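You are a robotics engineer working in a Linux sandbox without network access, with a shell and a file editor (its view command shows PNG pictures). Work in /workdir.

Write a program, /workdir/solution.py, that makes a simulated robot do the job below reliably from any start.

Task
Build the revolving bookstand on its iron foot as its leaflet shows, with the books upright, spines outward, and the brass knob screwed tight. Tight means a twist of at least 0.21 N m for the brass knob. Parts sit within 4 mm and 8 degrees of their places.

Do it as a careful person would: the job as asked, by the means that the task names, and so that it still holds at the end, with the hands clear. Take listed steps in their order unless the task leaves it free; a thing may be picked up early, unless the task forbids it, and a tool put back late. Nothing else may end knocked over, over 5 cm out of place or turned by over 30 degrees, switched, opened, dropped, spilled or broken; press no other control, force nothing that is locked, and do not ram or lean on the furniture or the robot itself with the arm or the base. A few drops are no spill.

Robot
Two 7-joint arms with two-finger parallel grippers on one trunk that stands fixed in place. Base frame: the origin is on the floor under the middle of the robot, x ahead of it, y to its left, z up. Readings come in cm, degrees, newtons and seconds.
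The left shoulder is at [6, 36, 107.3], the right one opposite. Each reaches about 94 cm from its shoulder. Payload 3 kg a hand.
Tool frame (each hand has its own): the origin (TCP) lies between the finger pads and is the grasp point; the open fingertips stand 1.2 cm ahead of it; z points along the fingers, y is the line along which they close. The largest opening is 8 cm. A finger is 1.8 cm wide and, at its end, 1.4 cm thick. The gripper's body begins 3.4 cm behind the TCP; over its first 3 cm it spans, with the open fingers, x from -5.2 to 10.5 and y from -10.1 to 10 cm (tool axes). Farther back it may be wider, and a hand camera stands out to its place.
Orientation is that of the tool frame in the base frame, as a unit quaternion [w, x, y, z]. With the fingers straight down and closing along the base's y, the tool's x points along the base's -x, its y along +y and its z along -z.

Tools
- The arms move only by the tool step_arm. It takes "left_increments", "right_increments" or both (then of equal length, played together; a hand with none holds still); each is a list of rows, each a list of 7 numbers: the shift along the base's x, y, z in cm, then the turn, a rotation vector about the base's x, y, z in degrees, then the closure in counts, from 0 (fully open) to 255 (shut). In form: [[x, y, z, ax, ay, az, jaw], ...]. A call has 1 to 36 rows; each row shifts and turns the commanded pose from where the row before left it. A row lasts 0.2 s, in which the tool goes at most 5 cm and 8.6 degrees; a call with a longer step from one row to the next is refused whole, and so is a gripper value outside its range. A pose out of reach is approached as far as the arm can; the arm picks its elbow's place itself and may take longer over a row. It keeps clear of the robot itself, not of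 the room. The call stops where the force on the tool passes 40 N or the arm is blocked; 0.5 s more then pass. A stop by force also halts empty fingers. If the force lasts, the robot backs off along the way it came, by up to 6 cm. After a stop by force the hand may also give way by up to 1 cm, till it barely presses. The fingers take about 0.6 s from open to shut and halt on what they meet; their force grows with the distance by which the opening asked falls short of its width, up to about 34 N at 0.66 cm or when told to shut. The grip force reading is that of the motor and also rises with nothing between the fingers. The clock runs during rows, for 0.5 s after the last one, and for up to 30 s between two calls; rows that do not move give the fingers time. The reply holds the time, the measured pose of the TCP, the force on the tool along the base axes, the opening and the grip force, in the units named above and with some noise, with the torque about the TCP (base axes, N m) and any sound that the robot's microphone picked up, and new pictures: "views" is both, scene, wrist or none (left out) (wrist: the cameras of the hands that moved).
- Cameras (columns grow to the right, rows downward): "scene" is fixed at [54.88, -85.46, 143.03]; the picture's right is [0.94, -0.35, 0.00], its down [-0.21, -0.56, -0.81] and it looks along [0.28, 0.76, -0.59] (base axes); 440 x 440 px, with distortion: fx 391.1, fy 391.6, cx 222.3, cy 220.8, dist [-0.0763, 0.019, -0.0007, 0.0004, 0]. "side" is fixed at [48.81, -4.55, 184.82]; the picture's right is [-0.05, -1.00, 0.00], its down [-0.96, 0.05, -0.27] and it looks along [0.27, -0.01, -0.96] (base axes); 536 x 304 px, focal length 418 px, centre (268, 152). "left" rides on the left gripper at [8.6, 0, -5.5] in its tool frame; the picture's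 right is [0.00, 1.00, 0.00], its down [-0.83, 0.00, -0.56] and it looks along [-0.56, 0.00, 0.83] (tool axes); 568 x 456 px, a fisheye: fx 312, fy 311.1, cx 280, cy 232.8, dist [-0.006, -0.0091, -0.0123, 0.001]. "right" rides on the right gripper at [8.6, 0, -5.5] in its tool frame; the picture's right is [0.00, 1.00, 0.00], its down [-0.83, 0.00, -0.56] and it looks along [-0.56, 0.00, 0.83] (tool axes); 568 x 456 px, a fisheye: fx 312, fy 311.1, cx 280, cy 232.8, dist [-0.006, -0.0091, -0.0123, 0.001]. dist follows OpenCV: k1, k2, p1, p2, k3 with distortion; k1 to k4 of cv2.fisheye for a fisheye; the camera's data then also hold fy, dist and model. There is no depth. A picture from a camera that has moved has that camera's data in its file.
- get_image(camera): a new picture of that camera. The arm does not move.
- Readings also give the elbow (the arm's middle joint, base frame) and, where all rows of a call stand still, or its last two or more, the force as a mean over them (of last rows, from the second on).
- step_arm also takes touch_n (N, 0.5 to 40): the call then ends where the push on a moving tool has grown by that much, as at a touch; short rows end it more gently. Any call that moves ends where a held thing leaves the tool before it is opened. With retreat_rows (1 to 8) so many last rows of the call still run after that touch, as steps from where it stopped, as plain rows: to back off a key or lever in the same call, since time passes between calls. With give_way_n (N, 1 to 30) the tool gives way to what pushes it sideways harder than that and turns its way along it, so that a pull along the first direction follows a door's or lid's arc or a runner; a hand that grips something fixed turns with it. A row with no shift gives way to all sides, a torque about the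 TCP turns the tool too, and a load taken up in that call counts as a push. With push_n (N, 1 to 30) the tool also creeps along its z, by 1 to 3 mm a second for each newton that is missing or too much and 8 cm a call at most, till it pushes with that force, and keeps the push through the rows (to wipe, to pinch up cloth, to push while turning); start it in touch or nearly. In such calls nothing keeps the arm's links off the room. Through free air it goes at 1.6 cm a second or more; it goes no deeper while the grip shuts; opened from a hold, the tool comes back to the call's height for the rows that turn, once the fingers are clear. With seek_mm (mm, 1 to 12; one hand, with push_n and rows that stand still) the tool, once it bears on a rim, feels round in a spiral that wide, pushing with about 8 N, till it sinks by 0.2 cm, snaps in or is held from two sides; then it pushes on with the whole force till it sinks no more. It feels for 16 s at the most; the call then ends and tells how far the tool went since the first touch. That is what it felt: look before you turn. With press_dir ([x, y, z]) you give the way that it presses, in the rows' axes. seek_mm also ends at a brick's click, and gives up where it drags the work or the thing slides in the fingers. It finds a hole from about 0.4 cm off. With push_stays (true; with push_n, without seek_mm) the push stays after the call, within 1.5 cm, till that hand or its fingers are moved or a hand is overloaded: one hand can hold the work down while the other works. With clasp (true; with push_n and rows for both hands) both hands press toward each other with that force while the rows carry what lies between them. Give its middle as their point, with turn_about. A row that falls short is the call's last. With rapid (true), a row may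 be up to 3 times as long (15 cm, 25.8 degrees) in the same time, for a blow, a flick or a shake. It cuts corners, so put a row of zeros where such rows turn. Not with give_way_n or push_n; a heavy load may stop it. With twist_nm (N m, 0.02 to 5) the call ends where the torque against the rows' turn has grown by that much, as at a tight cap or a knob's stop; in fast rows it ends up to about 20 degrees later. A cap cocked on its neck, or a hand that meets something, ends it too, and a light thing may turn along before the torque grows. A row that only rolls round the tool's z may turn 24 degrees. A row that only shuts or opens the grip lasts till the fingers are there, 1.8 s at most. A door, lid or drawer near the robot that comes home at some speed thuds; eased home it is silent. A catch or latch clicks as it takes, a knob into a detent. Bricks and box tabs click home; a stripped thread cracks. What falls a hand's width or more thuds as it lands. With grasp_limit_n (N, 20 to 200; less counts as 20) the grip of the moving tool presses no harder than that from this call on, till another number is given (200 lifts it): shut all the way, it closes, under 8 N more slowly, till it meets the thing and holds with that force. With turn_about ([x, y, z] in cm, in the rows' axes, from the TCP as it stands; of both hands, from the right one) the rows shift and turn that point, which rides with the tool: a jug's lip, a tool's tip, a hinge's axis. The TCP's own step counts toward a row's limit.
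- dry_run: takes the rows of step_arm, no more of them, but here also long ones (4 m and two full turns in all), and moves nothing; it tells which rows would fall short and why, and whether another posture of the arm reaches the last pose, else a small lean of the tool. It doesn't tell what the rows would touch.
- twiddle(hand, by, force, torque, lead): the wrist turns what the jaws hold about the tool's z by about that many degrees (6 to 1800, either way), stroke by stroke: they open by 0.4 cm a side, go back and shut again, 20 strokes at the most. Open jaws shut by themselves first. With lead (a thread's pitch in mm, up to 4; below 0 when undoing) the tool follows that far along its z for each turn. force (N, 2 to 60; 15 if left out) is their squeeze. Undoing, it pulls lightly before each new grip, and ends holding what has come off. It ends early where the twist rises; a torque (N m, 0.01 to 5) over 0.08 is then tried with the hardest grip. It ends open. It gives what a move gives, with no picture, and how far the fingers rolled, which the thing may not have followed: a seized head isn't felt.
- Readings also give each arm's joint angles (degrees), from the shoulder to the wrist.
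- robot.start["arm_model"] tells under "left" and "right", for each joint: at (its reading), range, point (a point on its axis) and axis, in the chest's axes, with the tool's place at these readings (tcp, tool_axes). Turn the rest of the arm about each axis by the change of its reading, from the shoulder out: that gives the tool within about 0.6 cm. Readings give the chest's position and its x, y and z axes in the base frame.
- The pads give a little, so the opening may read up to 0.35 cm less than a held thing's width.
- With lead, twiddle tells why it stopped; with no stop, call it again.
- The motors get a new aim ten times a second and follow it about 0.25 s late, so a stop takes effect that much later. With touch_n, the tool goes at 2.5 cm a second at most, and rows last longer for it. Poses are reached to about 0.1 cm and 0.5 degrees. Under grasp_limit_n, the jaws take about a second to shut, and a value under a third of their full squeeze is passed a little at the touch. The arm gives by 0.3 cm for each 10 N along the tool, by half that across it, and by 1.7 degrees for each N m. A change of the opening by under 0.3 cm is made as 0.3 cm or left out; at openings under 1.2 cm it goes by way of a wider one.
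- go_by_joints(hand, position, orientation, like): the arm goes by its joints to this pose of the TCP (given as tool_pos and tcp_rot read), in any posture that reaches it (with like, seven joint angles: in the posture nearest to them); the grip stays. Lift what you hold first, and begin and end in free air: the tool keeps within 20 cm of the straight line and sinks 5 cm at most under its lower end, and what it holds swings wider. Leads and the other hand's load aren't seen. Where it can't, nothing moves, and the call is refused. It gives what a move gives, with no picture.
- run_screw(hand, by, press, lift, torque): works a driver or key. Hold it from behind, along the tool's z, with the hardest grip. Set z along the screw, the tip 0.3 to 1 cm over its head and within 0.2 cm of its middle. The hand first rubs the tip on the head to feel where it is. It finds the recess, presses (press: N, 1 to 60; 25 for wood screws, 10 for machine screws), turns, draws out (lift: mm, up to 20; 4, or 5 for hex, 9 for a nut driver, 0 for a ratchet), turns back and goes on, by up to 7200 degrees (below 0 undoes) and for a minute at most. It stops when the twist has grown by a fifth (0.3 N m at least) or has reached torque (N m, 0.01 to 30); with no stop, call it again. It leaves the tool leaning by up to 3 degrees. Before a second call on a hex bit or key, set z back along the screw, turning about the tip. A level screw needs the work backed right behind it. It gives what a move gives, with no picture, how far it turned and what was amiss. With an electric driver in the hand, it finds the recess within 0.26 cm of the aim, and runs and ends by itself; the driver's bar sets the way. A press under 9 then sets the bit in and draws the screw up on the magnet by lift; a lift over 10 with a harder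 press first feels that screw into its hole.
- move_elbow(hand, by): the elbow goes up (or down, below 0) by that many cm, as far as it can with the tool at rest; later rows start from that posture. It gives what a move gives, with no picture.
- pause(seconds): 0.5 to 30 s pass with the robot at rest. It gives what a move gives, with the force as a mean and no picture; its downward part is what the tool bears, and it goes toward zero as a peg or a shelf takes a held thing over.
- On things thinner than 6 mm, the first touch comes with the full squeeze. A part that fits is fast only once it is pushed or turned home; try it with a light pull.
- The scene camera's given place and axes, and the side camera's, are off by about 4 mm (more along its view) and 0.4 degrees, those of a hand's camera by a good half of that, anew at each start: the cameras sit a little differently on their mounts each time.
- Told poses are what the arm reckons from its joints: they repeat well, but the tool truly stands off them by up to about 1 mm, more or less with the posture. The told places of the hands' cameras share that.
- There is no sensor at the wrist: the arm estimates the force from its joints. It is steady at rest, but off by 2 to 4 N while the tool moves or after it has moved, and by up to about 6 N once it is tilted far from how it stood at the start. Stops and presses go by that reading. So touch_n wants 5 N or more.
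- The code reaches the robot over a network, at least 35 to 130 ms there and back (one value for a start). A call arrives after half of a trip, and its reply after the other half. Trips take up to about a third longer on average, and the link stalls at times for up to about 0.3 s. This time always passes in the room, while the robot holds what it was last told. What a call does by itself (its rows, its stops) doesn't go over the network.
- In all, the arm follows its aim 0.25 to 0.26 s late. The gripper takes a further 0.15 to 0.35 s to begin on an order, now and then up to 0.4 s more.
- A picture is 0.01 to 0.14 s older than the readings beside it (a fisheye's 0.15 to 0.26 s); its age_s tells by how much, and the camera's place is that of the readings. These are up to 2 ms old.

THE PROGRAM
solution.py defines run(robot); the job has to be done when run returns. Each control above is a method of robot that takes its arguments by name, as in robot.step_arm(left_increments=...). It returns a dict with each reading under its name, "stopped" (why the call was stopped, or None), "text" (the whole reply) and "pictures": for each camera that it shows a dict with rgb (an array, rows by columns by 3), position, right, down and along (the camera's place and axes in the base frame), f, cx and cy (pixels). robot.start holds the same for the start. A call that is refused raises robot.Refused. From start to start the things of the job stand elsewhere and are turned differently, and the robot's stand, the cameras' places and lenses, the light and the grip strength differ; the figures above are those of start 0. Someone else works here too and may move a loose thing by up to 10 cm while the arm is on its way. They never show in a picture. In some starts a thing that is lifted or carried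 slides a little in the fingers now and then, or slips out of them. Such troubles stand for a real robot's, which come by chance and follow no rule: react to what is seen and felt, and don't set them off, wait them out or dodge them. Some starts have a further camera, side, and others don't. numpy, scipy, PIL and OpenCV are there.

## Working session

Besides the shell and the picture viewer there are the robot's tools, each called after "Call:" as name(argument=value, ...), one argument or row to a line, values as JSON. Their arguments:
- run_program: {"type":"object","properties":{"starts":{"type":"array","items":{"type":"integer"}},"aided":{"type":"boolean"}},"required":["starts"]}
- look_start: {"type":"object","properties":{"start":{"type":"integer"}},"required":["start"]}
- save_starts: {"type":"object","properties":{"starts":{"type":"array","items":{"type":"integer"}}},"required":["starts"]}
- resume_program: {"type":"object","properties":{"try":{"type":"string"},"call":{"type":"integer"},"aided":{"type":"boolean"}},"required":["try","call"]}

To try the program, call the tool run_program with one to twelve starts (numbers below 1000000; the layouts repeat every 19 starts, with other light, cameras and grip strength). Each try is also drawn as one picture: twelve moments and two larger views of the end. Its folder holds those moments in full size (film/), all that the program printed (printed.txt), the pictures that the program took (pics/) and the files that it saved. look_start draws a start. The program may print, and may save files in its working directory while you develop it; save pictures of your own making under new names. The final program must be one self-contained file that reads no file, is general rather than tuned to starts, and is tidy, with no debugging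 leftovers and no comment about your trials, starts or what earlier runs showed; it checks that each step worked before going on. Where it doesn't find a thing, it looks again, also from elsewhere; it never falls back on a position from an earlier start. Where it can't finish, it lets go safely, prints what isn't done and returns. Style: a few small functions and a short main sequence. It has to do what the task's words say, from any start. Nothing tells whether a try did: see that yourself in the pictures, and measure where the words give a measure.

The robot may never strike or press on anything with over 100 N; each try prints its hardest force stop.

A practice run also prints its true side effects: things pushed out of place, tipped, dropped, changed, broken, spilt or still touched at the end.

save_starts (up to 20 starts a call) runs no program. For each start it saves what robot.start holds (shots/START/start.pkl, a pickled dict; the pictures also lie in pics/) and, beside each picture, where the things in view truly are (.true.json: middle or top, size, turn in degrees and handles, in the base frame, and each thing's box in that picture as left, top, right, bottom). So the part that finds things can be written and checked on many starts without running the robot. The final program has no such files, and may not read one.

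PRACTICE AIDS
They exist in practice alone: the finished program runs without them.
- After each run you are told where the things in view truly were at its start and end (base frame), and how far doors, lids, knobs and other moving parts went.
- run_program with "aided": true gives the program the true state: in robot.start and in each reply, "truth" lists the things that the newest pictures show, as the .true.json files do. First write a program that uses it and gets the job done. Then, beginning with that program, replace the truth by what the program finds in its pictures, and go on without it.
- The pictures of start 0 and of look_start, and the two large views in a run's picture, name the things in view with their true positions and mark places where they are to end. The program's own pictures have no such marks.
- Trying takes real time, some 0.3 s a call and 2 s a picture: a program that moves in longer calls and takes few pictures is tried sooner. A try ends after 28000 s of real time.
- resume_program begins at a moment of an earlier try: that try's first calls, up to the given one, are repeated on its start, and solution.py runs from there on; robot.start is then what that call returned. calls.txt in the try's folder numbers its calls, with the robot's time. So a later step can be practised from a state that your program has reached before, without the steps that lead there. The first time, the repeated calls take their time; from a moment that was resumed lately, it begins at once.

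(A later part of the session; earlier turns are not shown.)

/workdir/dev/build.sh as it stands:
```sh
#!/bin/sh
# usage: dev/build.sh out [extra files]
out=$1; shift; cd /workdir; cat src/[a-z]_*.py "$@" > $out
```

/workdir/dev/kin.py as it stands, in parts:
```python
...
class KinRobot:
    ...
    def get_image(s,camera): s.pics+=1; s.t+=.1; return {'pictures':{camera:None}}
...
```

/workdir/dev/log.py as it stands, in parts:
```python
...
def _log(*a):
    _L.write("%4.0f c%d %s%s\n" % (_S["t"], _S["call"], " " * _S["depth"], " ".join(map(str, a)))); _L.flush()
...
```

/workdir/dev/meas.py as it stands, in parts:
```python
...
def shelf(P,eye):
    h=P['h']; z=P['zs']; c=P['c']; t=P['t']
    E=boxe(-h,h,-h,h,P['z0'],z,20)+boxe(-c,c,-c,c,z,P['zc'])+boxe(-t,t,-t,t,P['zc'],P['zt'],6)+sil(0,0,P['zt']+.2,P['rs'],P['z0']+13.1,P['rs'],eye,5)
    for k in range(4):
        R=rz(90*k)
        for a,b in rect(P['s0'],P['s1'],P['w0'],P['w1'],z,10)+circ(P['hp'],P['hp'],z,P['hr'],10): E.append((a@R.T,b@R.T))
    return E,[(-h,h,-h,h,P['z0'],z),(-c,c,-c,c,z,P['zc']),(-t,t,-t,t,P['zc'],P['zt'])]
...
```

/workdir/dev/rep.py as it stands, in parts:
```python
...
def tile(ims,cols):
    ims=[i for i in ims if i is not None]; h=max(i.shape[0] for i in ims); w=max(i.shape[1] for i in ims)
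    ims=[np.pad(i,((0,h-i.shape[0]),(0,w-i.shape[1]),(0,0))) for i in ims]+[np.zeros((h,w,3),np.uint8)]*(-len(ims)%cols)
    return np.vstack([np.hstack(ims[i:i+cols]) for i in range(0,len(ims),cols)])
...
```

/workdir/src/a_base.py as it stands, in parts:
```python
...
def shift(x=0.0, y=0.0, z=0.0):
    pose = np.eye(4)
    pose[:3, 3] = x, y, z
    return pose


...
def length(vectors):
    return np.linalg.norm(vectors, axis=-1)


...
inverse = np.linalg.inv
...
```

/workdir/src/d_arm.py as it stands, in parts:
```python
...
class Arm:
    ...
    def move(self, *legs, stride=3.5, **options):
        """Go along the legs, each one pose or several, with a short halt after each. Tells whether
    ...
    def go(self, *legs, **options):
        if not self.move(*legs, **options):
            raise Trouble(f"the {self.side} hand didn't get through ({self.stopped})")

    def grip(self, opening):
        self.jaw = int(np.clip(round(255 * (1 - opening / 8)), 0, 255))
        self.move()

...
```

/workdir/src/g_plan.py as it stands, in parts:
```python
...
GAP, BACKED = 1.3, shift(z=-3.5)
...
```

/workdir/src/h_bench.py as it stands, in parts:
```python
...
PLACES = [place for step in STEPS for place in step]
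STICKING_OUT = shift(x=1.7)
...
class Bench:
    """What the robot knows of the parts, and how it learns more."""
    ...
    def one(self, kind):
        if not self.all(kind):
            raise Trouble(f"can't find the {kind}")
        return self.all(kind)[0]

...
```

```bash
cd /workdir; awk '{c=substr($2,2)+0; if (c>=430 && c<=620) print}' keep/034_start80/log.txt | grep -v "look_at_load\|steer\|pick w" | cut -c1-190 | head -70
```

```text
 755 c432   -> check blue book [67.25 -9.26 78.29 y151.2 t0.1] s0.80/35 T[ 0.06 -0.05 -0.01]
 755 c432 follow right red book SPIN 45 cost 5.0 [61.76 -46.98 74.90 y175.0 t0.0] -> [68.39 -8.92 78.29 y106.2 t0.1]
 755 c432   turn_stand 
 763 c436     -> confirm shelf [69.01 -15.10 76.89 y61.0 t0.1] s0.69/120 T[ 0.02 -0.09 -0.03]
 772 c441   -> turn_stand 45 shelf [69.08 -15.25 76.89 y99.8 t0.1] s0.67/115 T[-0.12 -0.14 -0.03]
 772 c441 follow right red book SPIN 15 cost 4.3 [61.76 -46.98 74.90 y175.0 t0.0] -> [67.44 -9.23 78.29 y114.8 t0.1]
 772 c441   turn_stand 
 780 c445     -> confirm shelf [69.12 -15.25 76.89 y99.6 t0.1] s0.65/44 T[-0.08 -0.15 -0.03]
 787 c450   -> turn_stand 15 shelf [69.09 -15.18 76.89 y109.1 t0.1] s0.59/47 T[ 0.09 -0.17 -0.03]
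 787 c450 follow right red book PLACE cost 0.0 [61.76 -46.98 74.90 y175.0 t0.0] -> [68.05 -9.03 78.28 y109.1 t0.1]
 798 c454    -> confirm red book [61.72 -46.92 74.90 y173.6 t0.0] s0.58/35 T[-0.08 -0.12  0.  ]
 802 c456   -> pick True o3.03 [59.25 -46.67 81.87 y-6.3 t0.3]
 812 c460  slide_in 
 812 c461    -> sight shelf [69.12 -15.11 76.89 y109.7 t0.1] s0.86/13 T[ 0.12 -0.1  -0.03] | rel [6.62 -0.18 0.35 y-0.7 t0.2]
 823 c470   -> confirm red book [67.97 -8.92 78.28 y110.1 t0.1] s0.62/35 T[ 0.17 -0.01 -0.02]
 823 c470 push_home 
 843 c477   -> check red book [68.56 -10.40 78.29 y109.6 t0.1] s0.68/35 T[ 0.06  0.2  -0.01]
 843 c477 follow left red book SPIN 15 cost 4.7 [61.72 6.41 74.90 y28.0 t0.1] -> [69.08 -7.47 78.28 y124.6 t0.1]
 843 c477   turn_stand 
 861 c482     -> confirm shelf [69.56 -15.00 76.89 y109.4 t0.1] s0.49/29 T[ 0.56  0.01 -0.03]
 864 c483      * r 4 row 4 (right hand): TOUCH [60.9, -10.76, 88.1] F [-1.1, -3.3, 0.6] o 2.63
 864 c483    !! turn_stand the right hand didn't get through (stopped in row 4 (right hand): the force on the tool changed by as much as was asked; the commanded pose now lies on the row's l
 864 c483 TROUBLE the right hand didn't get through (stopped in row 4 (right hand): the force on the tool changed by as much as was asked; the commanded pose now lies on the row's line, as f
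 864 c483 let_go 
 921 c514 recognise 12 views
 921 c514  -> recognise True placed 5; weak/tilted: shelf [69.46 -14.95 76.89 y109.5 t0.1] s0.35/1088 T[ 0.46  0.06 -0.04]; divider [85.53 36.90 74.16 y-3.0 t87.0] s0.60/113 
1142 c608 recognise 41 views
1142 c608  -> recognise True placed 5; weak/tilted: shelf [69.44 -14.97 76.88 y109.6 t0.1] s0.32/3569 T[ 0.44  0.04 -0.05]; blue book [64.90 -15.49 78.27 y-160.4 t0.1] s0.34/35 T[ 0.3   0.02
1142 c608 follow right divider PLACE cost 0.4 [71.55 -19.00 77.25 y-70.0 t0.2] -> [73.29 -12.43 77.27 y-160.4 t0.1]
1186 c613    -> confirm divider [71.60 -18.92 77.25 y-70.0 t0.2] s0.72/12 T[ 0.01  0.   -0.02]
1190 c615   -> pick True o0.70 [71.60 -18.92 86.64 y-69.8 t0.2]
1202 c619    * r 11 row 11 (right hand): the force on the tool passed its limit at 57 N (the readings are from after the stop) heard: thud [74.87, -11.82, 93.95] F [0.5, -0.8, 1.3] o 0.81
1202 c619  !! follow the right hand didn't get through (stopped in row 11 (right hand): the force on the tool passed its limit at 57 N (the readings are from after the stop); the commanded p
1202 c619 TROUBLE the right hand didn't get through (stopped in row 11 (right hand): the force on the tool passed its limit at 57 N (the readings are from after the stop); the commanded pose
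1202 c619 let_go 
1203 c620    * l 2  heard: thud, thud [47.92, 47.86, 105.62] F [-0.2, 0.4, -0.1] o 7.96
```

```bash
cd /workdir/dev; cat rep.py | head -60; cat pics.py; cat tr.py; ls ../keep/034_start77 ../runs/034_start77; sed -n 395,408p ../runs/034_start77/calls.txt | cut -c1-200
```

```text
"""replay helpers: R=Run('023'); R.view(call); R.bench(call)"""
from off import *
class Run:
    def __init__(s,name):
        s.dir=(sorted(glob.glob(f'/workdir/keep/{name}*'))+sorted(glob.glob(f'/workdir/runs/{name}*')))[0]; d=pickle.load(open(s.dir+'/state.pkl','rb')); s.snaps,s.pics,s.truths=d['snaps'],d['pics'],d.get('truths')
    def snap(s,call): return [x for x in s.snaps if x['call']<=call][-1]
    def bench(s,call):
        x=s.snap(call); B=Bench(FakeRobot)
        for k,p,c,sup,m in x['parts']:
            q=Part(k,p); q.colour,q.support,q.misfits=c,sup,m.copy(); B.parts.append(q)
        for a in B.arms:
            d=x['arms'][a.side]; a.mount,a.pose,a.aim,a.opening,a.hold=d['mount'],d['pose'],d['pose'],d['opening'],d['hold']; a.load=None if d['load'] is None else B.parts[d['load']]
        return B
    def view(s,call,B):
        p=next(p for p in s.pics if p['call']==call); a=next(a for a in B.arms if a.side==p['side']); a.pose,a.opening=p['hand']
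        F=sorted((f for f in glob.glob(s.dir+'/pics/*.png') if '/000_' not in f),key=lambda f:int(os.path.basename(f).split('_')[0]))
        f=F[len(F)-len(s.pics)+[q['call'] for q in s.pics].index(call)]; assert p['side'] in f
        return View(loadpic(f),a)
    def offset(s): return 0
    def calls(s,a,b): return [p['call'] for p in s.pics if a<=p['call']<=b]
def tile(ims,cols):
    ims=[i for i in ims if i is not None]; h=max(i.shape[0] for i in ims); w=max(i.shape[1] for i in ims)
    ims=[np.pad(i,((0,h-i.shape[0]),(0,w-i.shape[1]),(0,0))) for i in ims]+[np.zeros((h,w,3),np.uint8)]*(-len(ims)%cols)
    return np.vstack([np.hstack(ims[i:i+cols]) for i in range(0,len(ims),cols)])
if __name__=='__main__':
    R=Run(sys.argv[1]); ims=[]; kinds=sys.argv[2].split(',')
    for c in map(int,sys.argv[3:]):
        B=R.bench(c); v=R.view(c,B); parts=[q for q in B.parts if q.kind in kinds or ('load' in kinds and q is v.arm.load) or ('all' in kinds and q.kind not in('table','mat'))]
        im=overlay(v,parts,B.parts,568,whole=True) if 'zoom' not in kinds else overlay(v,parts,B.parts,500)
        if im is not None: cv2.putText(im,str(c),(5,20),0,.7,(0,255,255),2); ims.append(im)
    cv2.imwrite('/workdir/v/a.png',tile(ims,2 if len(ims)<5 else 3))
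"""python3 pics.py RUN cols [i..] -> raw pictures"""
from rep import *
d=glob.glob(f'/workdir/runs/{sys.argv[1]}*')[0]; F=sorted(f for f in glob.glob(d+'/pics/*.png') if '/000_' not in f)
F=[F[int(i)] for i in sys.argv[3:]] or F; ims=[]
for f in F:
    im=cv2.imread(f); cv2.putText(im,os.path.basename(f)[:-4],(5,20),0,.7,(0,255,255),2); ims.append(im)
cv2.imwrite('/workdir/v/a.png',tile(ims,int(sys.argv[2])))
# truth of the placed parts in the shelf's frame over a run: python3 dev/tr.py RUN [name filter]
import sys, glob, pickle, numpy as np
run = sorted(glob.glob('/workdir/runs/' + sys.argv[1] + '*'))[0]
flt = sys.argv[2] if len(sys.argv) > 2 else 'book'
S = pickle.load(open(run + '/state.pkl', 'rb'))
last = None
for s in S['snaps']:
    T = s['truth']; T = T['things'] if isinstance(T, dict) else T
    sh = [x for x in T if 'shelf' in x['name']]
    if not sh: continue
    c, a = np.array(sh[0]['centre']), np.radians([v for k, v in sh[0].items() if 'turn' in k or 'yaw' in k][0])
    out = []
    for x in T:
        d = np.array(x['centre']) - c
        if flt in x['name'] and np.hypot(*d[:2]) < 10:
            y = [v for k, v in x.items() if 'turn' in k or 'yaw' in k][0] - 90
            q = a + np.round((np.radians(y) - a) / (np.pi / 2)) * np.pi / 2
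            u, w = d[0] * np.cos(q) + d[1] * np.sin(q), -d[0] * np.sin(q) + d[1] * np.cos(q)
            out.append('%s%.1f,%.1f' % (x['name'][0], u, w))
    line = ' '.join(sorted(out))
    if line != last and out: print(s['call'], s['tag'][:8], line); last = line
../keep/034_start77:
log.txt
pics
state.pkl

../runs/034_start77:
calls.txt
film
film.png
log.txt
pics
printed.txt
solution.py
state.pkl
395 690.1 s get_image
396 693.0 s step_arm
397 694.1 s step_arm
398 694.2 s get_image
399 695.2 s step_arm
400 696.1 s step_arm
401 698.9 s step_arm
402 700.0 s step_arm
403 701.4 s step_arm
404 702.7 s step_arm
405 702.8 s get_image
406 709.3 s step_arm
407 711.8 s step_arm
408 711.9 s get_image
```

```bash
cd /workdir/dev; cat > /tmp/p1.py <<'E'
from rep import *
ims=[]
for name,calls in (('034_start77',(398,405)),('034_start79',None)):
    d='/workdir/keep/'+name
    F=sorted((f for f in glob.glob(d+'/pics/*.png') if '/000_' not in f),key=lambda f:int(os.path.basename(f).split('_')[0]))
    L=[l.split() for l in open('/workdir/runs/'+name+'/calls.txt')] if os.path.exists('/workdir/runs/'+name+'/calls.txt') else []
    G=[int(l[0]) for l in L if l[-1]=='get_image']
    print(name,len(F),len(G))
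    for c in calls or (338,347):
        if c in G:
            im=cv2.imread(F[len(F)-len(G)+G.index(c)]); cv2.putText(im,name[-2:]+' c%d'%c,(5,20),0,.7,(0,255,255),2); ims.append(im)
cv2.imwrite('/workdir/v/a.png',tile(ims,2))
E
cp /tmp/p1.py p1.py; python3 p1.py
```

```text
034_start77 496 496
034_start79 151 151
```

View /workdir/v/a.png

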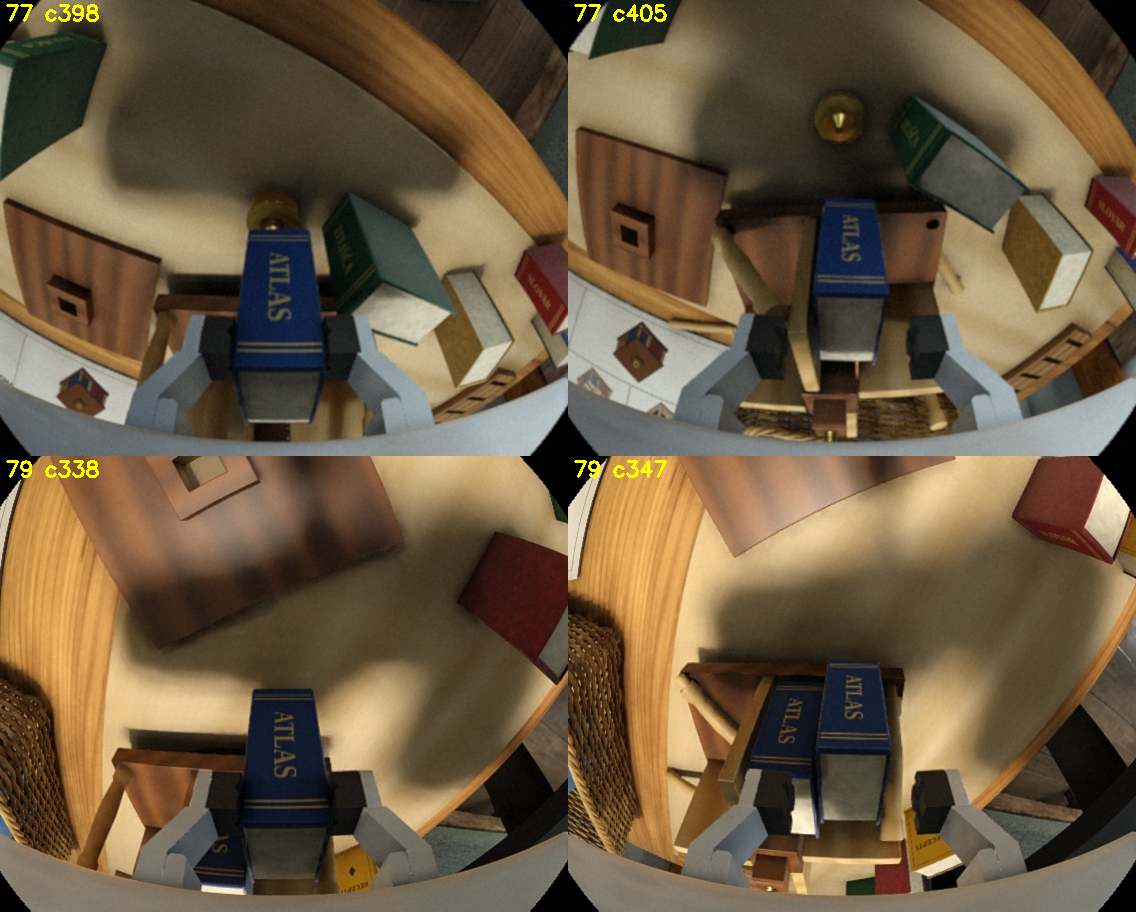

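```bash
cd /workdir/dev; cat > x1.py <<'E'
def rel(robot, tag):
    T = robot.r.get_image(camera="scene")["truth"]
    sh = [x for x in T if 'shelf' in x['name']][0]
    c, a = np.array(sh['centre']), np.radians([v for k, v in sh.items() if 'turn' in k or 'yaw' in k][0])
    out = []
    for x in T:
        d = np.array(x['centre']) - c
        if np.hypot(*d[:2]) < (30 if 'post' in x['name'] else 10) and x is not sh and 'foot' not in x['name']:
            q = np.round((np.arctan2(d[1], d[0]) - a + (.78 if 'post' in x['name'] else 0)) / (np.pi / 2)) * np.pi / 2 + a
            out.append('%s(%.2f %.2f %.2f)' % (x['name'][:1], d[0] * np.cos(q) + d[1] * np.sin(q), -d[0] * np.sin(q) + d[1] * np.cos(q), x['centre'][2]))
    _log(tag, 'shelf', c, '%.1f' % np.degrees(a), *out)
def dev_run(robot):
    _S["verbose"] = 1
    B = Bench(robot); arm = next(a for a in B.arms if a.load); shelf = B.one("shelf")
    place = min((p for p in PLACES if p.kind == "book"), key=lambda p: length((shelf.pose @ p.pose @ shift(6.7) - arm.load.pose)[:3, 3]))
    seat = place.pose @ STICKING_OUT
    rel(robot, "start")
    variant(robot, B, arm, shelf, seat)
E
cat > x1a.py <<'E'
def variant(robot, B, arm, shelf, seat):
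    arm.go(shelf.pose @ seat @ shift(z=0.25) @ inverse(arm.hold), stride=0.6, touch_n=7)
    rel(robot, "slid")
    arm.move(shelf.pose @ seat @ shift(z=-0.02) @ inverse(arm.hold), stride=0.2, touch_n=7)
    rel(robot, "low")
    arm.load = None; arm.grip(arm.opening + GAP)
    rel(robot, "open")
E
python3 res.py 034_start77 400 x1.py x1a.py
```

```text
state of steer 400
```

Call:
resume_program(
  try="034_start77",
  call=400,
  aided=true,
)

```text
start 77: the program ran to its end; ended at 702 s after 7 calls; force stops 0; side effects: none; picture: runs/035_start77/film.png
truly, at the start (base frame, cm): iron foot middle [80.8, -5.0, 77.4], turned 101.0 degrees; turning shelf middle [82.9, 13.8, 81.6], turned -89.0 degrees; divider panel middle [75.6, 28.4, 79.8], turned -91.0 degrees; divider panel middle [79.9, 28.3, 79.8], turned -91.0 degrees; divider panel middle [84.2, 28.3, 79.8], turned -91.0 degrees; divider panel middle [88.5, 28.2, 79.8], turned -91.0 degrees; corner post middle [74.6, -43.1, 80.1], turned -91.0 degrees; corner post middle [78.9, -43.2, 80.1], turned -91.0 degrees; corner post middle [83.2, -43.2, 80.1], turned -91.0 degrees; corner post middle [87.5, -43.3, 80.1], turned -91.0 degrees; red miniature book middle [59.6, 10.4, 78.7], turned 35.0 degrees; red miniature book middle [66.1, -33.7, 78.7], turned 90.0 degrees; blue miniature book middle [64.9, -21.5, 78.7], turned -91.0 degrees; blue miniature book middle [62.8, 21.6, 78.7], turned -156.0 degrees; yellow miniature book middle [67.1, 4.1, 78.7], turned 124.0 degrees; yellow miniature book middle [64.5, -42.1, 78.7], turned -126.0 degrees
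truly, at the end (base frame, cm): iron foot middle [79.0, -7.0, 77.4], turned 41.0 degrees; turning shelf middle [78.9, -7.0, 83.6], turned 31.0 degrees; divider panel middle [75.7, -10.3, 82.1], turned 31.0 degrees; divider panel middle [75.9, -3.6, 82.1], turned 121.0 degrees; divider panel middle [82.0, -3.6, 82.1], turned 31.0 degrees; divider panel middle [82.2, -10.2, 82.1], turned 121.0 degrees; corner post middle [76.4, -17.0, 82.3], turned -48.0 degrees; corner post middle [88.2, -9.1, 82.1], turned -76.0 degrees; corner post middle [68.2, -1.6, 80.9], turned -97.0 degrees; corner post middle [81.6, 1.6, 82.3], turned -70.0 degrees; red miniature book middle [59.6, 10.4, 78.7], turned 35.0 degrees; red miniature book middle [66.1, -33.7, 78.7], turned 90.0 degrees; blue miniature book middle [73.3, -9.0, 82.1], turned -62.0 degrees; blue miniature book middle [62.8, 21.6, 78.7], turned -156.0 degrees; yellow miniature book middle [67.1, 4.1, 78.7], turned 124.0 degrees; yellow miniature book middle [64.5, -42.1, 78.7], turned -126.0 degrees
```

```bash
cd /workdir; cut -c1-260 runs/035_start77/log.txt
```

```text
   0 c0 start shelf [78.9 -7.1 83.6] 29.0 d(4.48 1.06 82.00) d(4.48 1.06 82.00) d(4.48 1.06 82.00) d(4.48 1.06 82.00) c(6.66 -6.55 82.10) c(6.61 -6.64 82.10) c(6.99 -6.16 82.10) c(6.61 -6.64 82.10)
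 699 c1   * r 10  [70.9, -10.45, 85.54] F [0.2, -1.8, 0.2] o 2.99
 699 c1 slid shelf [78.9 -7.1 83.6] 29.0 d(4.48 1.06 82.00) d(4.48 1.06 82.00) d(4.48 1.06 82.00) d(4.48 1.06 82.00) c(6.66 -6.55 82.10) c(6.61 -6.64 82.10) c(6.99 -6.16 82.10) c(6.61 -6.64 82.10) b(6.14 -0.89 82.40)
 700 c2   * r 3  [70.91, -10.43, 85.27] F [-0.3, -1.1, -0.8] o 2.99
 700 c2 low shelf [78.9 -7.1 83.6] 29.0 d(4.48 1.06 82.00) d(4.48 1.06 82.00) d(4.48 1.06 82.00) d(4.48 1.06 82.00) c(6.66 -6.55 82.10) c(6.61 -6.64 82.10) c(6.99 -6.16 82.10) c(6.61 -6.64 82.10) b(6.14 -0.89 82.10)
 702 c3   * r 2  [70.91, -10.43, 85.28] F [-0.4, -1.0, 0.1] o 4.3
 702 c3 open shelf [78.9 -7.  83.6] 31.0 d(4.44 1.18 82.10) d(4.46 0.82 82.10) d(4.41 1.32 82.10) d(4.44 1.18 82.10) c(7.28 -7.29 82.30) c(6.62 -6.66 82.10) c(6.46 -9.25 81.80) c(5.90 -6.69 82.30) b(5.83 -1.17 82.10)
 702 c3 END cpu 0 pics 0
```

```bash
cd /workdir/dev; cat > x1a.py <<'E'
def variant(robot, B, arm, shelf, seat):
    seat = seat @ shift(DU, DW)
    arm.go(shelf.pose @ seat @ shift(z=0.25) @ inverse(arm.hold), stride=0.6, touch_n=7)
    arm.move(shelf.pose @ seat @ shift(z=DZ) @ inverse(arm.hold), stride=0.2, touch_n=7)
    rel(robot, "low")
    arm.load = None
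    for o in OPEN:
        arm.grip(o)
        rel(robot, "open %.1f" % o)
E
cat > xv.sh <<'E'
#!/bin/sh
# xv.sh RUN call "python settings"
cd /workdir/dev; echo "$3" > x1b.py; python3 res.py $1 $2 x1.py x1a.py x1b.py >/dev/null
E
chmod +x xv.sh; ./xv.sh 034_start77 400 "DU,DW,DZ,OPEN=0,0,0.2,[4.3]"
```

```text
(no output)
```

Call:
resume_program(
  try="034_start77",
  call=400,
)

```text
start 77: the program crashed; ended at 696 s after 1 calls; force stops 0; side effects: case book blue is still touched; picture: runs/036_start77/film.png
truly, at the start (base frame, cm): iron foot middle [80.8, -5.0, 77.4], turned 101.0 degrees; turning shelf middle [82.9, 13.8, 81.6], turned -89.0 degrees; divider panel middle [75.6, 28.4, 79.8], turned -91.0 degrees; divider panel middle [79.9, 28.3, 79.8], turned -91.0 degrees; divider panel middle [84.2, 28.3, 79.8], turned -91.0 degrees; divider panel middle [88.5, 28.2, 79.8], turned -91.0 degrees; corner post middle [74.6, -43.1, 80.1], turned -91.0 degrees; corner post middle [78.9, -43.2, 80.1], turned -91.0 degrees; corner post middle [83.2, -43.2, 80.1], turned -91.0 degrees; corner post middle [87.5, -43.3, 80.1], turned -91.0 degrees; red miniature book middle [59.6, 10.4, 78.7], turned 35.0 degrees; red miniature book middle [66.1, -33.7, 78.7], turned 90.0 degrees; blue miniature book middle [64.9, -21.5, 78.7], turned -91.0 degrees; blue miniature book middle [62.8, 21.6, 78.7], turned -156.0 degrees; yellow miniature book middle [67.1, 4.1, 78.7], turned 124.0 degrees; yellow miniature book middle [64.5, -42.1, 78.7], turned -126.0 degrees
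truly, at the end (base frame, cm): iron foot middle [79.0, -7.0, 77.4], turned 41.0 degrees; turning shelf middle [78.9, -7.1, 83.6], turned 29.0 degrees; divider panel middle [75.5, -10.2, 82.0], turned 29.0 degrees; divider panel middle [75.8, -3.7, 82.0], turned 119.0 degrees; divider panel middle [82.3, -4.0, 82.0], turned 29.0 degrees; divider panel middle [82.0, -10.5, 82.0], turned 119.0 degrees; corner post middle [76.4, -16.1, 82.1], turned -52.0 degrees; corner post middle [87.9, -9.7, 82.1], turned -68.0 degrees; corner post middle [69.8, -5.1, 82.1], turned -92.0 degrees; corner post middle [81.5, 1.9, 82.1], turned -107.0 degrees; red miniature book middle [59.6, 10.4, 78.7], turned 35.0 degrees; red miniature book middle [66.1, -33.7, 78.7], turned 90.0 degrees; blue miniature book middle [68.5, -11.7, 82.6], turned -62.0 degrees; blue miniature book middle [62.8, 21.6, 78.7], turned -156.0 degrees; yellow miniature book middle [67.1, 4.1, 78.7], turned 124.0 degrees; yellow miniature book middle [64.5, -42.1, 78.7], turned -126.0 degrees
Traceback (most recent call last):
  File "solution.py", line 1781, in run
    try: (globals().get("dev_run") or _run)(_Robot(robot))
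         ~~~~~~~~~~~~~~~~~~~~~~~~~~~~~~~~~~^^^^^^^^^^^^^^^
  File "solution.py", line 1818, in dev_run
    rel(robot, "start")
    ~~~^^^^^^^^^^^^^^^^
  File "solution.py", line 1803, in rel
    T = robot.r.get_image(camera="scene")["truth"]
        ~~~~~~~~~~~~~~~~~~~~~~~~~~~~~~~~~^^^^^^^^^
KeyError: 'truth'
```

Call:
resume_program(
  try="034_start77",
  call=400,
  aided=true,
)

```text
start 77: the program ran to its end; ended at 701 s after 6 calls; force stops 0; side effects: none; picture: runs/037_start77/film.png
truly, at the start (base frame, cm): iron foot middle [80.8, -5.0, 77.4], turned 101.0 degrees; turning shelf middle [82.9, 13.8, 81.6], turned -89.0 degrees; divider panel middle [75.6, 28.4, 79.8], turned -91.0 degrees; divider panel middle [79.9, 28.3, 79.8], turned -91.0 degrees; divider panel middle [84.2, 28.3, 79.8], turned -91.0 degrees; divider panel middle [88.5, 28.2, 79.8], turned -91.0 degrees; corner post middle [74.6, -43.1, 80.1], turned -91.0 degrees; corner post middle [78.9, -43.2, 80.1], turned -91.0 degrees; corner post middle [83.2, -43.2, 80.1], turned -91.0 degrees; corner post middle [87.5, -43.3, 80.1], turned -91.0 degrees; red miniature book middle [59.6, 10.4, 78.7], turned 35.0 degrees; red miniature book middle [66.1, -33.7, 78.7], turned 90.0 degrees; blue miniature book middle [64.9, -21.5, 78.7], turned -91.0 degrees; blue miniature book middle [62.8, 21.6, 78.7], turned -156.0 degrees; yellow miniature book middle [67.1, 4.1, 78.7], turned 124.0 degrees; yellow miniature book middle [64.5, -42.1, 78.7], turned -126.0 degrees
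truly, at the end (base frame, cm): iron foot middle [79.0, -7.0, 77.4], turned 41.0 degrees; turning shelf middle [78.9, -7.1, 83.6], turned 29.0 degrees; divider panel middle [75.5, -10.2, 82.0], turned 29.0 degrees; divider panel middle [75.8, -3.7, 82.0], turned 119.0 degrees; divider panel middle [82.3, -4.0, 82.0], turned 29.0 degrees; divider panel middle [82.0, -10.5, 82.0], turned 119.0 degrees; corner post middle [76.4, -16.1, 82.1], turned -52.0 degrees; corner post middle [87.9, -9.7, 82.1], turned -68.0 degrees; corner post middle [69.8, -5.1, 82.1], turned -92.0 degrees; corner post middle [81.5, 1.9, 82.1], turned -107.0 degrees; red miniature book middle [59.6, 10.4, 78.7], turned 35.0 degrees; red miniature book middle [66.1, -33.7, 78.7], turned 90.0 degrees; blue miniature book middle [73.0, -9.3, 82.1], turned -61.0 degrees; blue miniature book middle [62.8, 21.6, 78.7], turned -156.0 degrees; yellow miniature book middle [67.1, 4.1, 78.7], turned 124.0 degrees; yellow miniature book middle [64.5, -42.1, 78.7], turned -126.0 degrees
```

```bash
cd /workdir/dev; ./xv.sh 034_start77 400 "DU,DW,DZ,OPEN=0,0,-0.02,[3.05,3.4,4.3]"
```

```text
(no output)
```

Call:
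resume_program(
  try="034_start77",
  call=400,
  aided=true,
)

```text
start 77: the program ran to its end; ended at 704 s after 10 calls; force stops 0; side effects: none; picture: runs/038_start77/film.png
truly, at the start (base frame, cm): iron foot middle [80.8, -5.0, 77.4], turned 101.0 degrees; turning shelf middle [82.9, 13.8, 81.6], turned -89.0 degrees; divider panel middle [75.6, 28.4, 79.8], turned -91.0 degrees; divider panel middle [79.9, 28.3, 79.8], turned -91.0 degrees; divider panel middle [84.2, 28.3, 79.8], turned -91.0 degrees; divider panel middle [88.5, 28.2, 79.8], turned -91.0 degrees; corner post middle [74.6, -43.1, 80.1], turned -91.0 degrees; corner post middle [78.9, -43.2, 80.1], turned -91.0 degrees; corner post middle [83.2, -43.2, 80.1], turned -91.0 degrees; corner post middle [87.5, -43.3, 80.1], turned -91.0 degrees; red miniature book middle [59.6, 10.4, 78.7], turned 35.0 degrees; red miniature book middle [66.1, -33.7, 78.7], turned 90.0 degrees; blue miniature book middle [64.9, -21.5, 78.7], turned -91.0 degrees; blue miniature book middle [62.8, 21.6, 78.7], turned -156.0 degrees; yellow miniature book middle [67.1, 4.1, 78.7], turned 124.0 degrees; yellow miniature book middle [64.5, -42.1, 78.7], turned -126.0 degrees
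truly, at the end (base frame, cm): iron foot middle [79.0, -7.0, 77.4], turned 41.0 degrees; turning shelf middle [79.0, -7.1, 83.6], turned 28.0 degrees; divider panel middle [75.6, -10.2, 82.0], turned 28.0 degrees; divider panel middle [76.0, -3.7, 82.1], turned 118.0 degrees; divider panel middle [82.3, -3.9, 82.1], turned 28.0 degrees; divider panel middle [82.0, -10.5, 82.1], turned 119.0 degrees; corner post middle [78.9, -13.6, 83.5], turned 170.0 degrees; corner post middle [87.4, -9.5, 82.2], turned -73.0 degrees; corner post middle [74.2, 1.3, 76.1], turned -39.0 degrees; corner post middle [82.4, 1.7, 82.2], turned -140.0 degrees; red miniature book middle [59.6, 10.4, 78.7], turned 35.0 degrees; red miniature book middle [66.1, -33.7, 78.7], turned 90.0 degrees; blue miniature book middle [73.2, -9.0, 82.1], turned -65.0 degrees; blue miniature book middle [62.8, 21.6, 78.7], turned -156.0 degrees; yellow miniature book middle [67.1, 4.1, 78.7], turned 124.0 degrees; yellow miniature book middle [64.5, -42.1, 78.7], turned -126.0 degrees
```

```bash
cd /workdir/dev; ./xv.sh 034_start77 400 "DU,DW,DZ,OPEN=0,-0.6,-0.02,[4.3]"
```

```text
(no output)
```

Call:
resume_program(
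  try="034_start77",
  call=400,
  aided=true,
)

```text
start 77: the program ran to its end; ended at 702 s after 6 calls; force stops 0; side effects: none; picture: runs/039_start77/film.png
truly, at the start (base frame, cm): iron foot middle [80.8, -5.0, 77.4], turned 101.0 degrees; turning shelf middle [82.9, 13.8, 81.6], turned -89.0 degrees; divider panel middle [75.6, 28.4, 79.8], turned -91.0 degrees; divider panel middle [79.9, 28.3, 79.8], turned -91.0 degrees; divider panel middle [84.2, 28.3, 79.8], turned -91.0 degrees; divider panel middle [88.5, 28.2, 79.8], turned -91.0 degrees; corner post middle [74.6, -43.1, 80.1], turned -91.0 degrees; corner post middle [78.9, -43.2, 80.1], turned -91.0 degrees; corner post middle [83.2, -43.2, 80.1], turned -91.0 degrees; corner post middle [87.5, -43.3, 80.1], turned -91.0 degrees; red miniature book middle [59.6, 10.4, 78.7], turned 35.0 degrees; red miniature book middle [66.1, -33.7, 78.7], turned 90.0 degrees; blue miniature book middle [64.9, -21.5, 78.7], turned -91.0 degrees; blue miniature book middle [62.8, 21.6, 78.7], turned -156.0 degrees; yellow miniature book middle [67.1, 4.1, 78.7], turned 124.0 degrees; yellow miniature book middle [64.5, -42.1, 78.7], turned -126.0 degrees
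truly, at the end (base frame, cm): iron foot middle [79.0, -7.0, 77.4], turned 41.0 degrees; turning shelf middle [78.9, -7.1, 83.6], turned 29.0 degrees; divider panel middle [75.5, -10.2, 82.0], turned 29.0 degrees; divider panel middle [75.8, -3.7, 82.0], turned 119.0 degrees; divider panel middle [82.2, -4.0, 82.0], turned 29.0 degrees; divider panel middle [82.0, -10.5, 82.0], turned 119.0 degrees; corner post middle [76.3, -16.1, 82.1], turned -52.0 degrees; corner post middle [87.9, -9.7, 82.1], turned -68.0 degrees; corner post middle [69.9, -4.6, 82.1], turned -87.0 degrees; corner post middle [81.5, 1.9, 82.1], turned -107.0 degrees; red miniature book middle [59.6, 10.4, 78.7], turned 35.0 degrees; red miniature book middle [66.1, -33.7, 78.7], turned 90.0 degrees; blue miniature book middle [72.7, -8.7, 82.1], turned -61.0 degrees; blue miniature book middle [62.8, 21.6, 78.7], turned -156.0 degrees; yellow miniature book middle [67.1, 4.1, 78.7], turned 124.0 degrees; yellow miniature book middle [64.5, -42.1, 78.7], turned -126.0 degrees
```

```bash
cd /workdir; for r in 037 038 039; do echo $r; tail -n +2 runs/${r}_start77/log.txt | cut -c1-260; done
```

```text
037
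 699 c1   * r 10  [70.89, -10.46, 85.57] F [-0.4, -2.7, -0.6] o 2.99
 700 c2   * r 2  [70.89, -10.46, 85.52] F [-0.6, -2.7, -0.5] o 2.99
 700 c2 low shelf [78.9 -7.1 83.6] 29.0 d(4.48 1.06 82.00) d(4.48 1.06 82.00) d(4.48 1.06 82.00) d(4.48 1.06 82.00) c(6.66 -6.55 82.10) c(6.61 -6.64 82.10) c(6.99 -6.16 82.10) c(6.61 -6.64 82.10) b(6.23 -0.94 82.40)
 701 c3   * r 2  [70.88, -10.46, 85.52] F [-0.5, -2.6, 0.3] o 4.3
 701 c3 open 4.3 shelf [78.9 -7.1 83.6] 29.0 d(4.48 1.06 82.00) d(4.48 1.06 82.00) d(4.48 1.06 82.00) d(4.48 1.06 82.00) c(6.66 -6.55 82.10) c(6.61 -6.64 82.10) c(6.99 -6.16 82.10) c(6.61 -6.64 82.10) b(6.23 -0.94 82.10)
 701 c3 END cpu 0 pics 0
038
 699 c1   * r 10  [70.89, -10.46, 85.57] F [-0.4, -2.7, -0.6] o 2.99
 700 c2   * r 3  [70.89, -10.43, 85.3] F [-0.9, -1.1, -0.2] o 2.99
 700 c2 low shelf [78.9 -7.1 83.6] 29.0 d(4.48 1.06 82.00) d(4.48 1.06 82.00) d(4.48 1.06 82.00) d(4.48 1.06 82.00) c(6.66 -6.55 82.10) c(6.61 -6.64 82.10) c(6.99 -6.16 82.10) c(6.61 -6.64 82.10) b(6.23 -0.94 82.20)
 702 c3   * r 2  [70.9, -10.43, 85.31] F [-1.0, -1.3, 0.8] o 3.01
 702 c3 open 3.0 shelf [78.9 -7.1 83.6] 29.0 d(4.48 1.06 82.00) d(4.48 1.06 82.00) d(4.48 1.06 82.00) d(4.48 1.06 82.00) c(6.61 -6.64 82.10) c(6.61 -6.64 82.10) c(6.99 -6.16 82.10) c(6.61 -6.64 82.10) b(6.23 -0.94 82.10)
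 703 c4   * r 2  [70.9, -10.42, 85.3] F [-1.2, -1.0, 0.7] o 3.42
 703 c4 open 3.4 shelf [78.9 -7.1 83.6] 29.0 d(4.48 1.06 82.00) d(4.48 1.06 82.00) d(4.48 1.06 82.00) d(4.48 1.06 82.00) c(6.61 -6.64 82.10) c(6.61 -6.64 82.10) c(6.99 -6.16 82.10) c(6.61 -6.64 82.10) b(6.23 -0.94 82.10)
 704 c5   * r 2  [70.9, -10.42, 85.3] F [-1.3, -1.0, 0.7] o 4.32
 704 c5 open 4.3 shelf [79.  -7.1 83.6] 28.0 d(4.46 1.14 82.00) d(4.41 1.05 82.00) d(4.42 1.28 82.10) d(4.41 1.05 82.10) c(6.15 -4.40 83.40) c(6.20 -6.02 82.20) c(0.35 -9.36 77.10) c(6.17 -7.13 82.20) b(6.01 -1.05 82.10)
 704 c5 END cpu 0 pics 0
039
 699 c1   * r 10  [70.5, -9.89, 85.56] F [0.0, -1.3, -0.9] o 2.99
 700 c2   * r 3  [70.56, -9.87, 85.3] F [0.0, -1.9, 0.1] o 2.99
 700 c2 low shelf [78.9 -7.1 83.6] 29.0 d(4.48 1.06 82.00) d(4.48 1.06 82.00) d(4.48 1.06 82.00) d(4.48 1.06 82.00) c(6.61 -6.64 82.10) c(6.61 -6.64 82.10) c(6.57 -6.50 82.10) c(6.61 -6.64 82.10) b(6.20 -1.61 82.20)
 702 c3   * r 2  [70.56, -9.87, 85.3] F [0.0, -2.0, 0.9] o 4.3
 702 c3 open 4.3 shelf [78.9 -7.1 83.6] 29.0 d(4.48 1.06 82.00) d(4.48 1.06 82.00) d(4.39 1.11 82.00) d(4.48 1.06 82.00) c(6.61 -6.64 82.10) c(6.61 -6.64 82.10) c(6.57 -6.50 82.10) c(6.61 -6.64 82.10) b(6.20 -1.61 82.10)
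 702 c3 END cpu 0 pics 0
```

```bash
cd /workdir; cat > dev/tp.py <<'E'
# truth of the posts in the shelf's frame over a run
import sys, glob, pickle, numpy as np
run = (sorted(glob.glob('/workdir/keep/' + sys.argv[1] + '*'))+sorted(glob.glob('/workdir/runs/' + sys.argv[1] + '*')))[0]
S = pickle.load(open(run + '/state.pkl', 'rb')); last = None
for s in S['snaps']:
    if s['tag'] != 'turn_stand': continue
    T = s['truth']; sh = [x for x in T if 'shelf' in x['name']]
    if not sh: continue
    c, a = np.array(sh[0]['centre']), np.radians([v for k, v in sh[0].items() if 'turn' in k or 'yaw' in k][0]); out = []
    for x in T:
        d = np.array(x['centre']) - c
        if 'post' in x['name'] and np.hypot(*d[:2]) < 11:
            q = np.round((np.arctan2(d[1], d[0]) - a + .785) / (np.pi / 2)) * np.pi / 2 + a
            out.append('%.2f' % np.hypot(d[0] * np.cos(q) + d[1] * np.sin(q) - 6.6, -d[0] * np.sin(q) + d[1] * np.cos(q) + 6.6))
    print(s['call'], *out, end=' | ')
print()
E
for r in 77 78 80; do python3 dev/tp.py 034_start$r | cut -c1-400; done; ls runs | tail -22 | tr '\n' ' '; for r in 030 031; do sed -n '/^def turn_stand/,/^def steady/p' runs/${r}_*/solution.py | head -32; grep -v "look_at\|steer" runs/${r}_*/log.txt | head -14 | cut -c1-170; done
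```

```text
154 | 219 | 252 | 387 0.08 0.04 0.59 0.04 | 
103 | 137 | 172 | 306 0.65 0.12 0.12 0.05 | 545 0.65 3.57 2.49 | 
152 | 441 0.15 0.15 0.44 0.07 | 450 0.56 0.17 0.08 0.17 | 
022_start74 023_start19 024_start19 025_start19 026_start1 026_start19 027_start19 028_start19 029_start19 030_start19 031_start19 032_start19 033_start19 034_start77 034_start78 034_start79 034_start80 035_start77 036_start77 037_start77 038_start77 039_start77 def turn_stand(bench, angle):
    """Turn the stand by its tenon."""
    shelf = bench.one("shelf")
    grasps = QUARTERS @ hand_pose(0, 0, 11.4)
    plans = [Plan(abs(roll - np.mean(arm.roll_range)) + 5 * span, shelf, arm, grasp, 1.76)
             for arm in bench.arms for grasp in grasps
             if arm.reaches(shelf.pose @ np.array([turn(z=share * angle) for share in (0, 0.25, 0.5, 0.75, 1)]) @ grasp).all()
             for span, _, roll in [arm.posture(shelf.pose @ turn(z=angle / 2) @ grasp)]]
    if not plans:
        raise Trouble("the stand is out of reach")
    plan = min(plans, key=lambda plan: plan.cost)
    arm = plan.arm
    if pick(bench, plan):
        with bench.moving_shelf():
            arm.move([arm.aim @ turn(z=-share * angle) for share in (0.5, 1)])
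            release(arm)
    if bench.follow_shelf([arm.view()], (-6, -3, 3, 6)) < POSSIBLE:
        raise Trouble("the stand didn't turn as meant")


def steady_stand(bench, arm):
 434 c1   * r 2  [74.0, -4.16, 88.31] F [1.0, -0.1, -0.1] o 2.01
 434 c1 2.01
 436 c2   * r 5  heard: thud [74.04, -4.12, 88.34] F [1.1, -0.2, -0.7] o 1.79
 437 c3   * r 2  [74.04, -4.12, 88.34] F [0.5, -0.3, -0.4] o 3.1
 437 c4 asked 30 lag 0.11056177615549245 shelf [74.01 -4.21 76.96 y-19.2 t0.2] s0.65/106 T[-0.01 -0.    0.04]
 438 c5   * r 2  [74.04, -4.12, 88.34] F [0.5, -0.3, -0.4] o 3.1
 440 c6   * r 2  [73.96, -4.19, 88.33] F [0.6, -0.7, -0.8] o 1.9
 440 c6 1.9
 442 c7   * r 9  [73.98, -4.22, 88.32] F [0.6, -0.2, 0.4] o 1.98
 444 c8   * r 2  [73.93, -4.15, 88.3] F [0.7, 0.4, 0.6] o 3.08
 444 c9 asked -60 lag -6.58694764414696 shelf [74.03 -4.18 76.96 y-72.6 t0.2] s0.68/100 T[0.01 0.02 0.04]
 445 c10   * r 2  [73.94, -4.17, 88.3] F [-0.1, -0.7, -0.3] o 3.08
 446 c11   * r 2  [73.94, -4.16, 88.3] F [-0.1, -0.7, -0.4] o 2.07
 446 c11 2.07
def turn_stand(bench, angle):
    """Turn the stand by its tenon."""
    shelf = bench.one("shelf")
    grasps = QUARTERS @ hand_pose(0, 0, 11.4)
    plans = [Plan(abs(roll - np.mean(arm.roll_range)) + 5 * span, shelf, arm, grasp, 1.76)
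             for arm in bench.arms for grasp in grasps
             if arm.reaches(shelf.pose @ np.array([turn(z=share * angle) for share in (0, 0.25, 0.5, 0.75, 1)]) @ grasp).all()
             for span, _, roll in [arm.posture(shelf.pose @ turn(z=angle / 2) @ grasp)]]
    if not plans:
        raise Trouble("the stand is out of reach")
    plan = min(plans, key=lambda plan: plan.cost)
    arm = plan.arm
    if pick(bench, plan):
        with bench.moving_shelf():
            arm.move([arm.aim @ turn(z=-share * angle) for share in (0.5, 1)])
            release(arm)
    if bench.follow_shelf([arm.view()], (-6, -3, 3, 6)) < POSSIBLE:
        raise Trouble("the stand didn't turn as meant")


def steady_stand(bench, arm):
 434 c1   * r 2  [73.99, -4.19, 90.31] F [0.3, 0.5, -0.3] o 3.12
 435 c2   * r 2  [73.99, -4.19, 90.31] F [0.3, 0.4, -0.3] o 2.01
 436 c3   * r 2  [73.99, -4.18, 90.31] F [0.2, 0.4, -0.3] o 2.01
 437 c4   * r 2  [74.01, -4.21, 90.3] F [1.2, -0.9, -0.2] o 0.72
 440 c5   * r 9  [74.04, -4.18, 90.31] F [1.4, -2.4, 0.6] o 0.72
 441 c6   * r 2  [74.03, -4.18, 90.31] F [0.1, -0.3, 0.3] o 2.01
 441 c7 asked 60 lag 12.138926252247321 shelf [74.11 -4.23 76.96 y-1.2 t0.2] s0.29/113 T[-0.01 -0.12  0.04]
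 442 c8   * r 2  [74.03, -4.18, 90.31] F [0.1, -0.1, 0.4] o 2.01
 443 c9   * r 2  [73.83, -4.19, 90.32] F [0.6, -0.2, 0.4] o 2.01
 444 c10   * r 2  heard: thud [73.88, -4.23, 90.27] F [3.4, -0.3, 0.6] o 0.74
 447 c11   * r 9  heard: thud, thud, thud [73.89, -4.18, 90.27] F [2.0, 0.1, 0.0] o 0.72
 448 c12   * r 2  [73.82, -4.24, 90.27] F [0.7, -0.4, -0.3] o 2.01
 448 c13 asked -60 lag 0.17449162512091476 shelf [74.06 -4.16 76.96 y-61.4 t0.2] s0.76/118 T[0.04 0.05 0.04]
 449 c14   * r 2  [73.82, -4.24, 90.27] F [0.7, -0.3, -0.3] o 2.01
```

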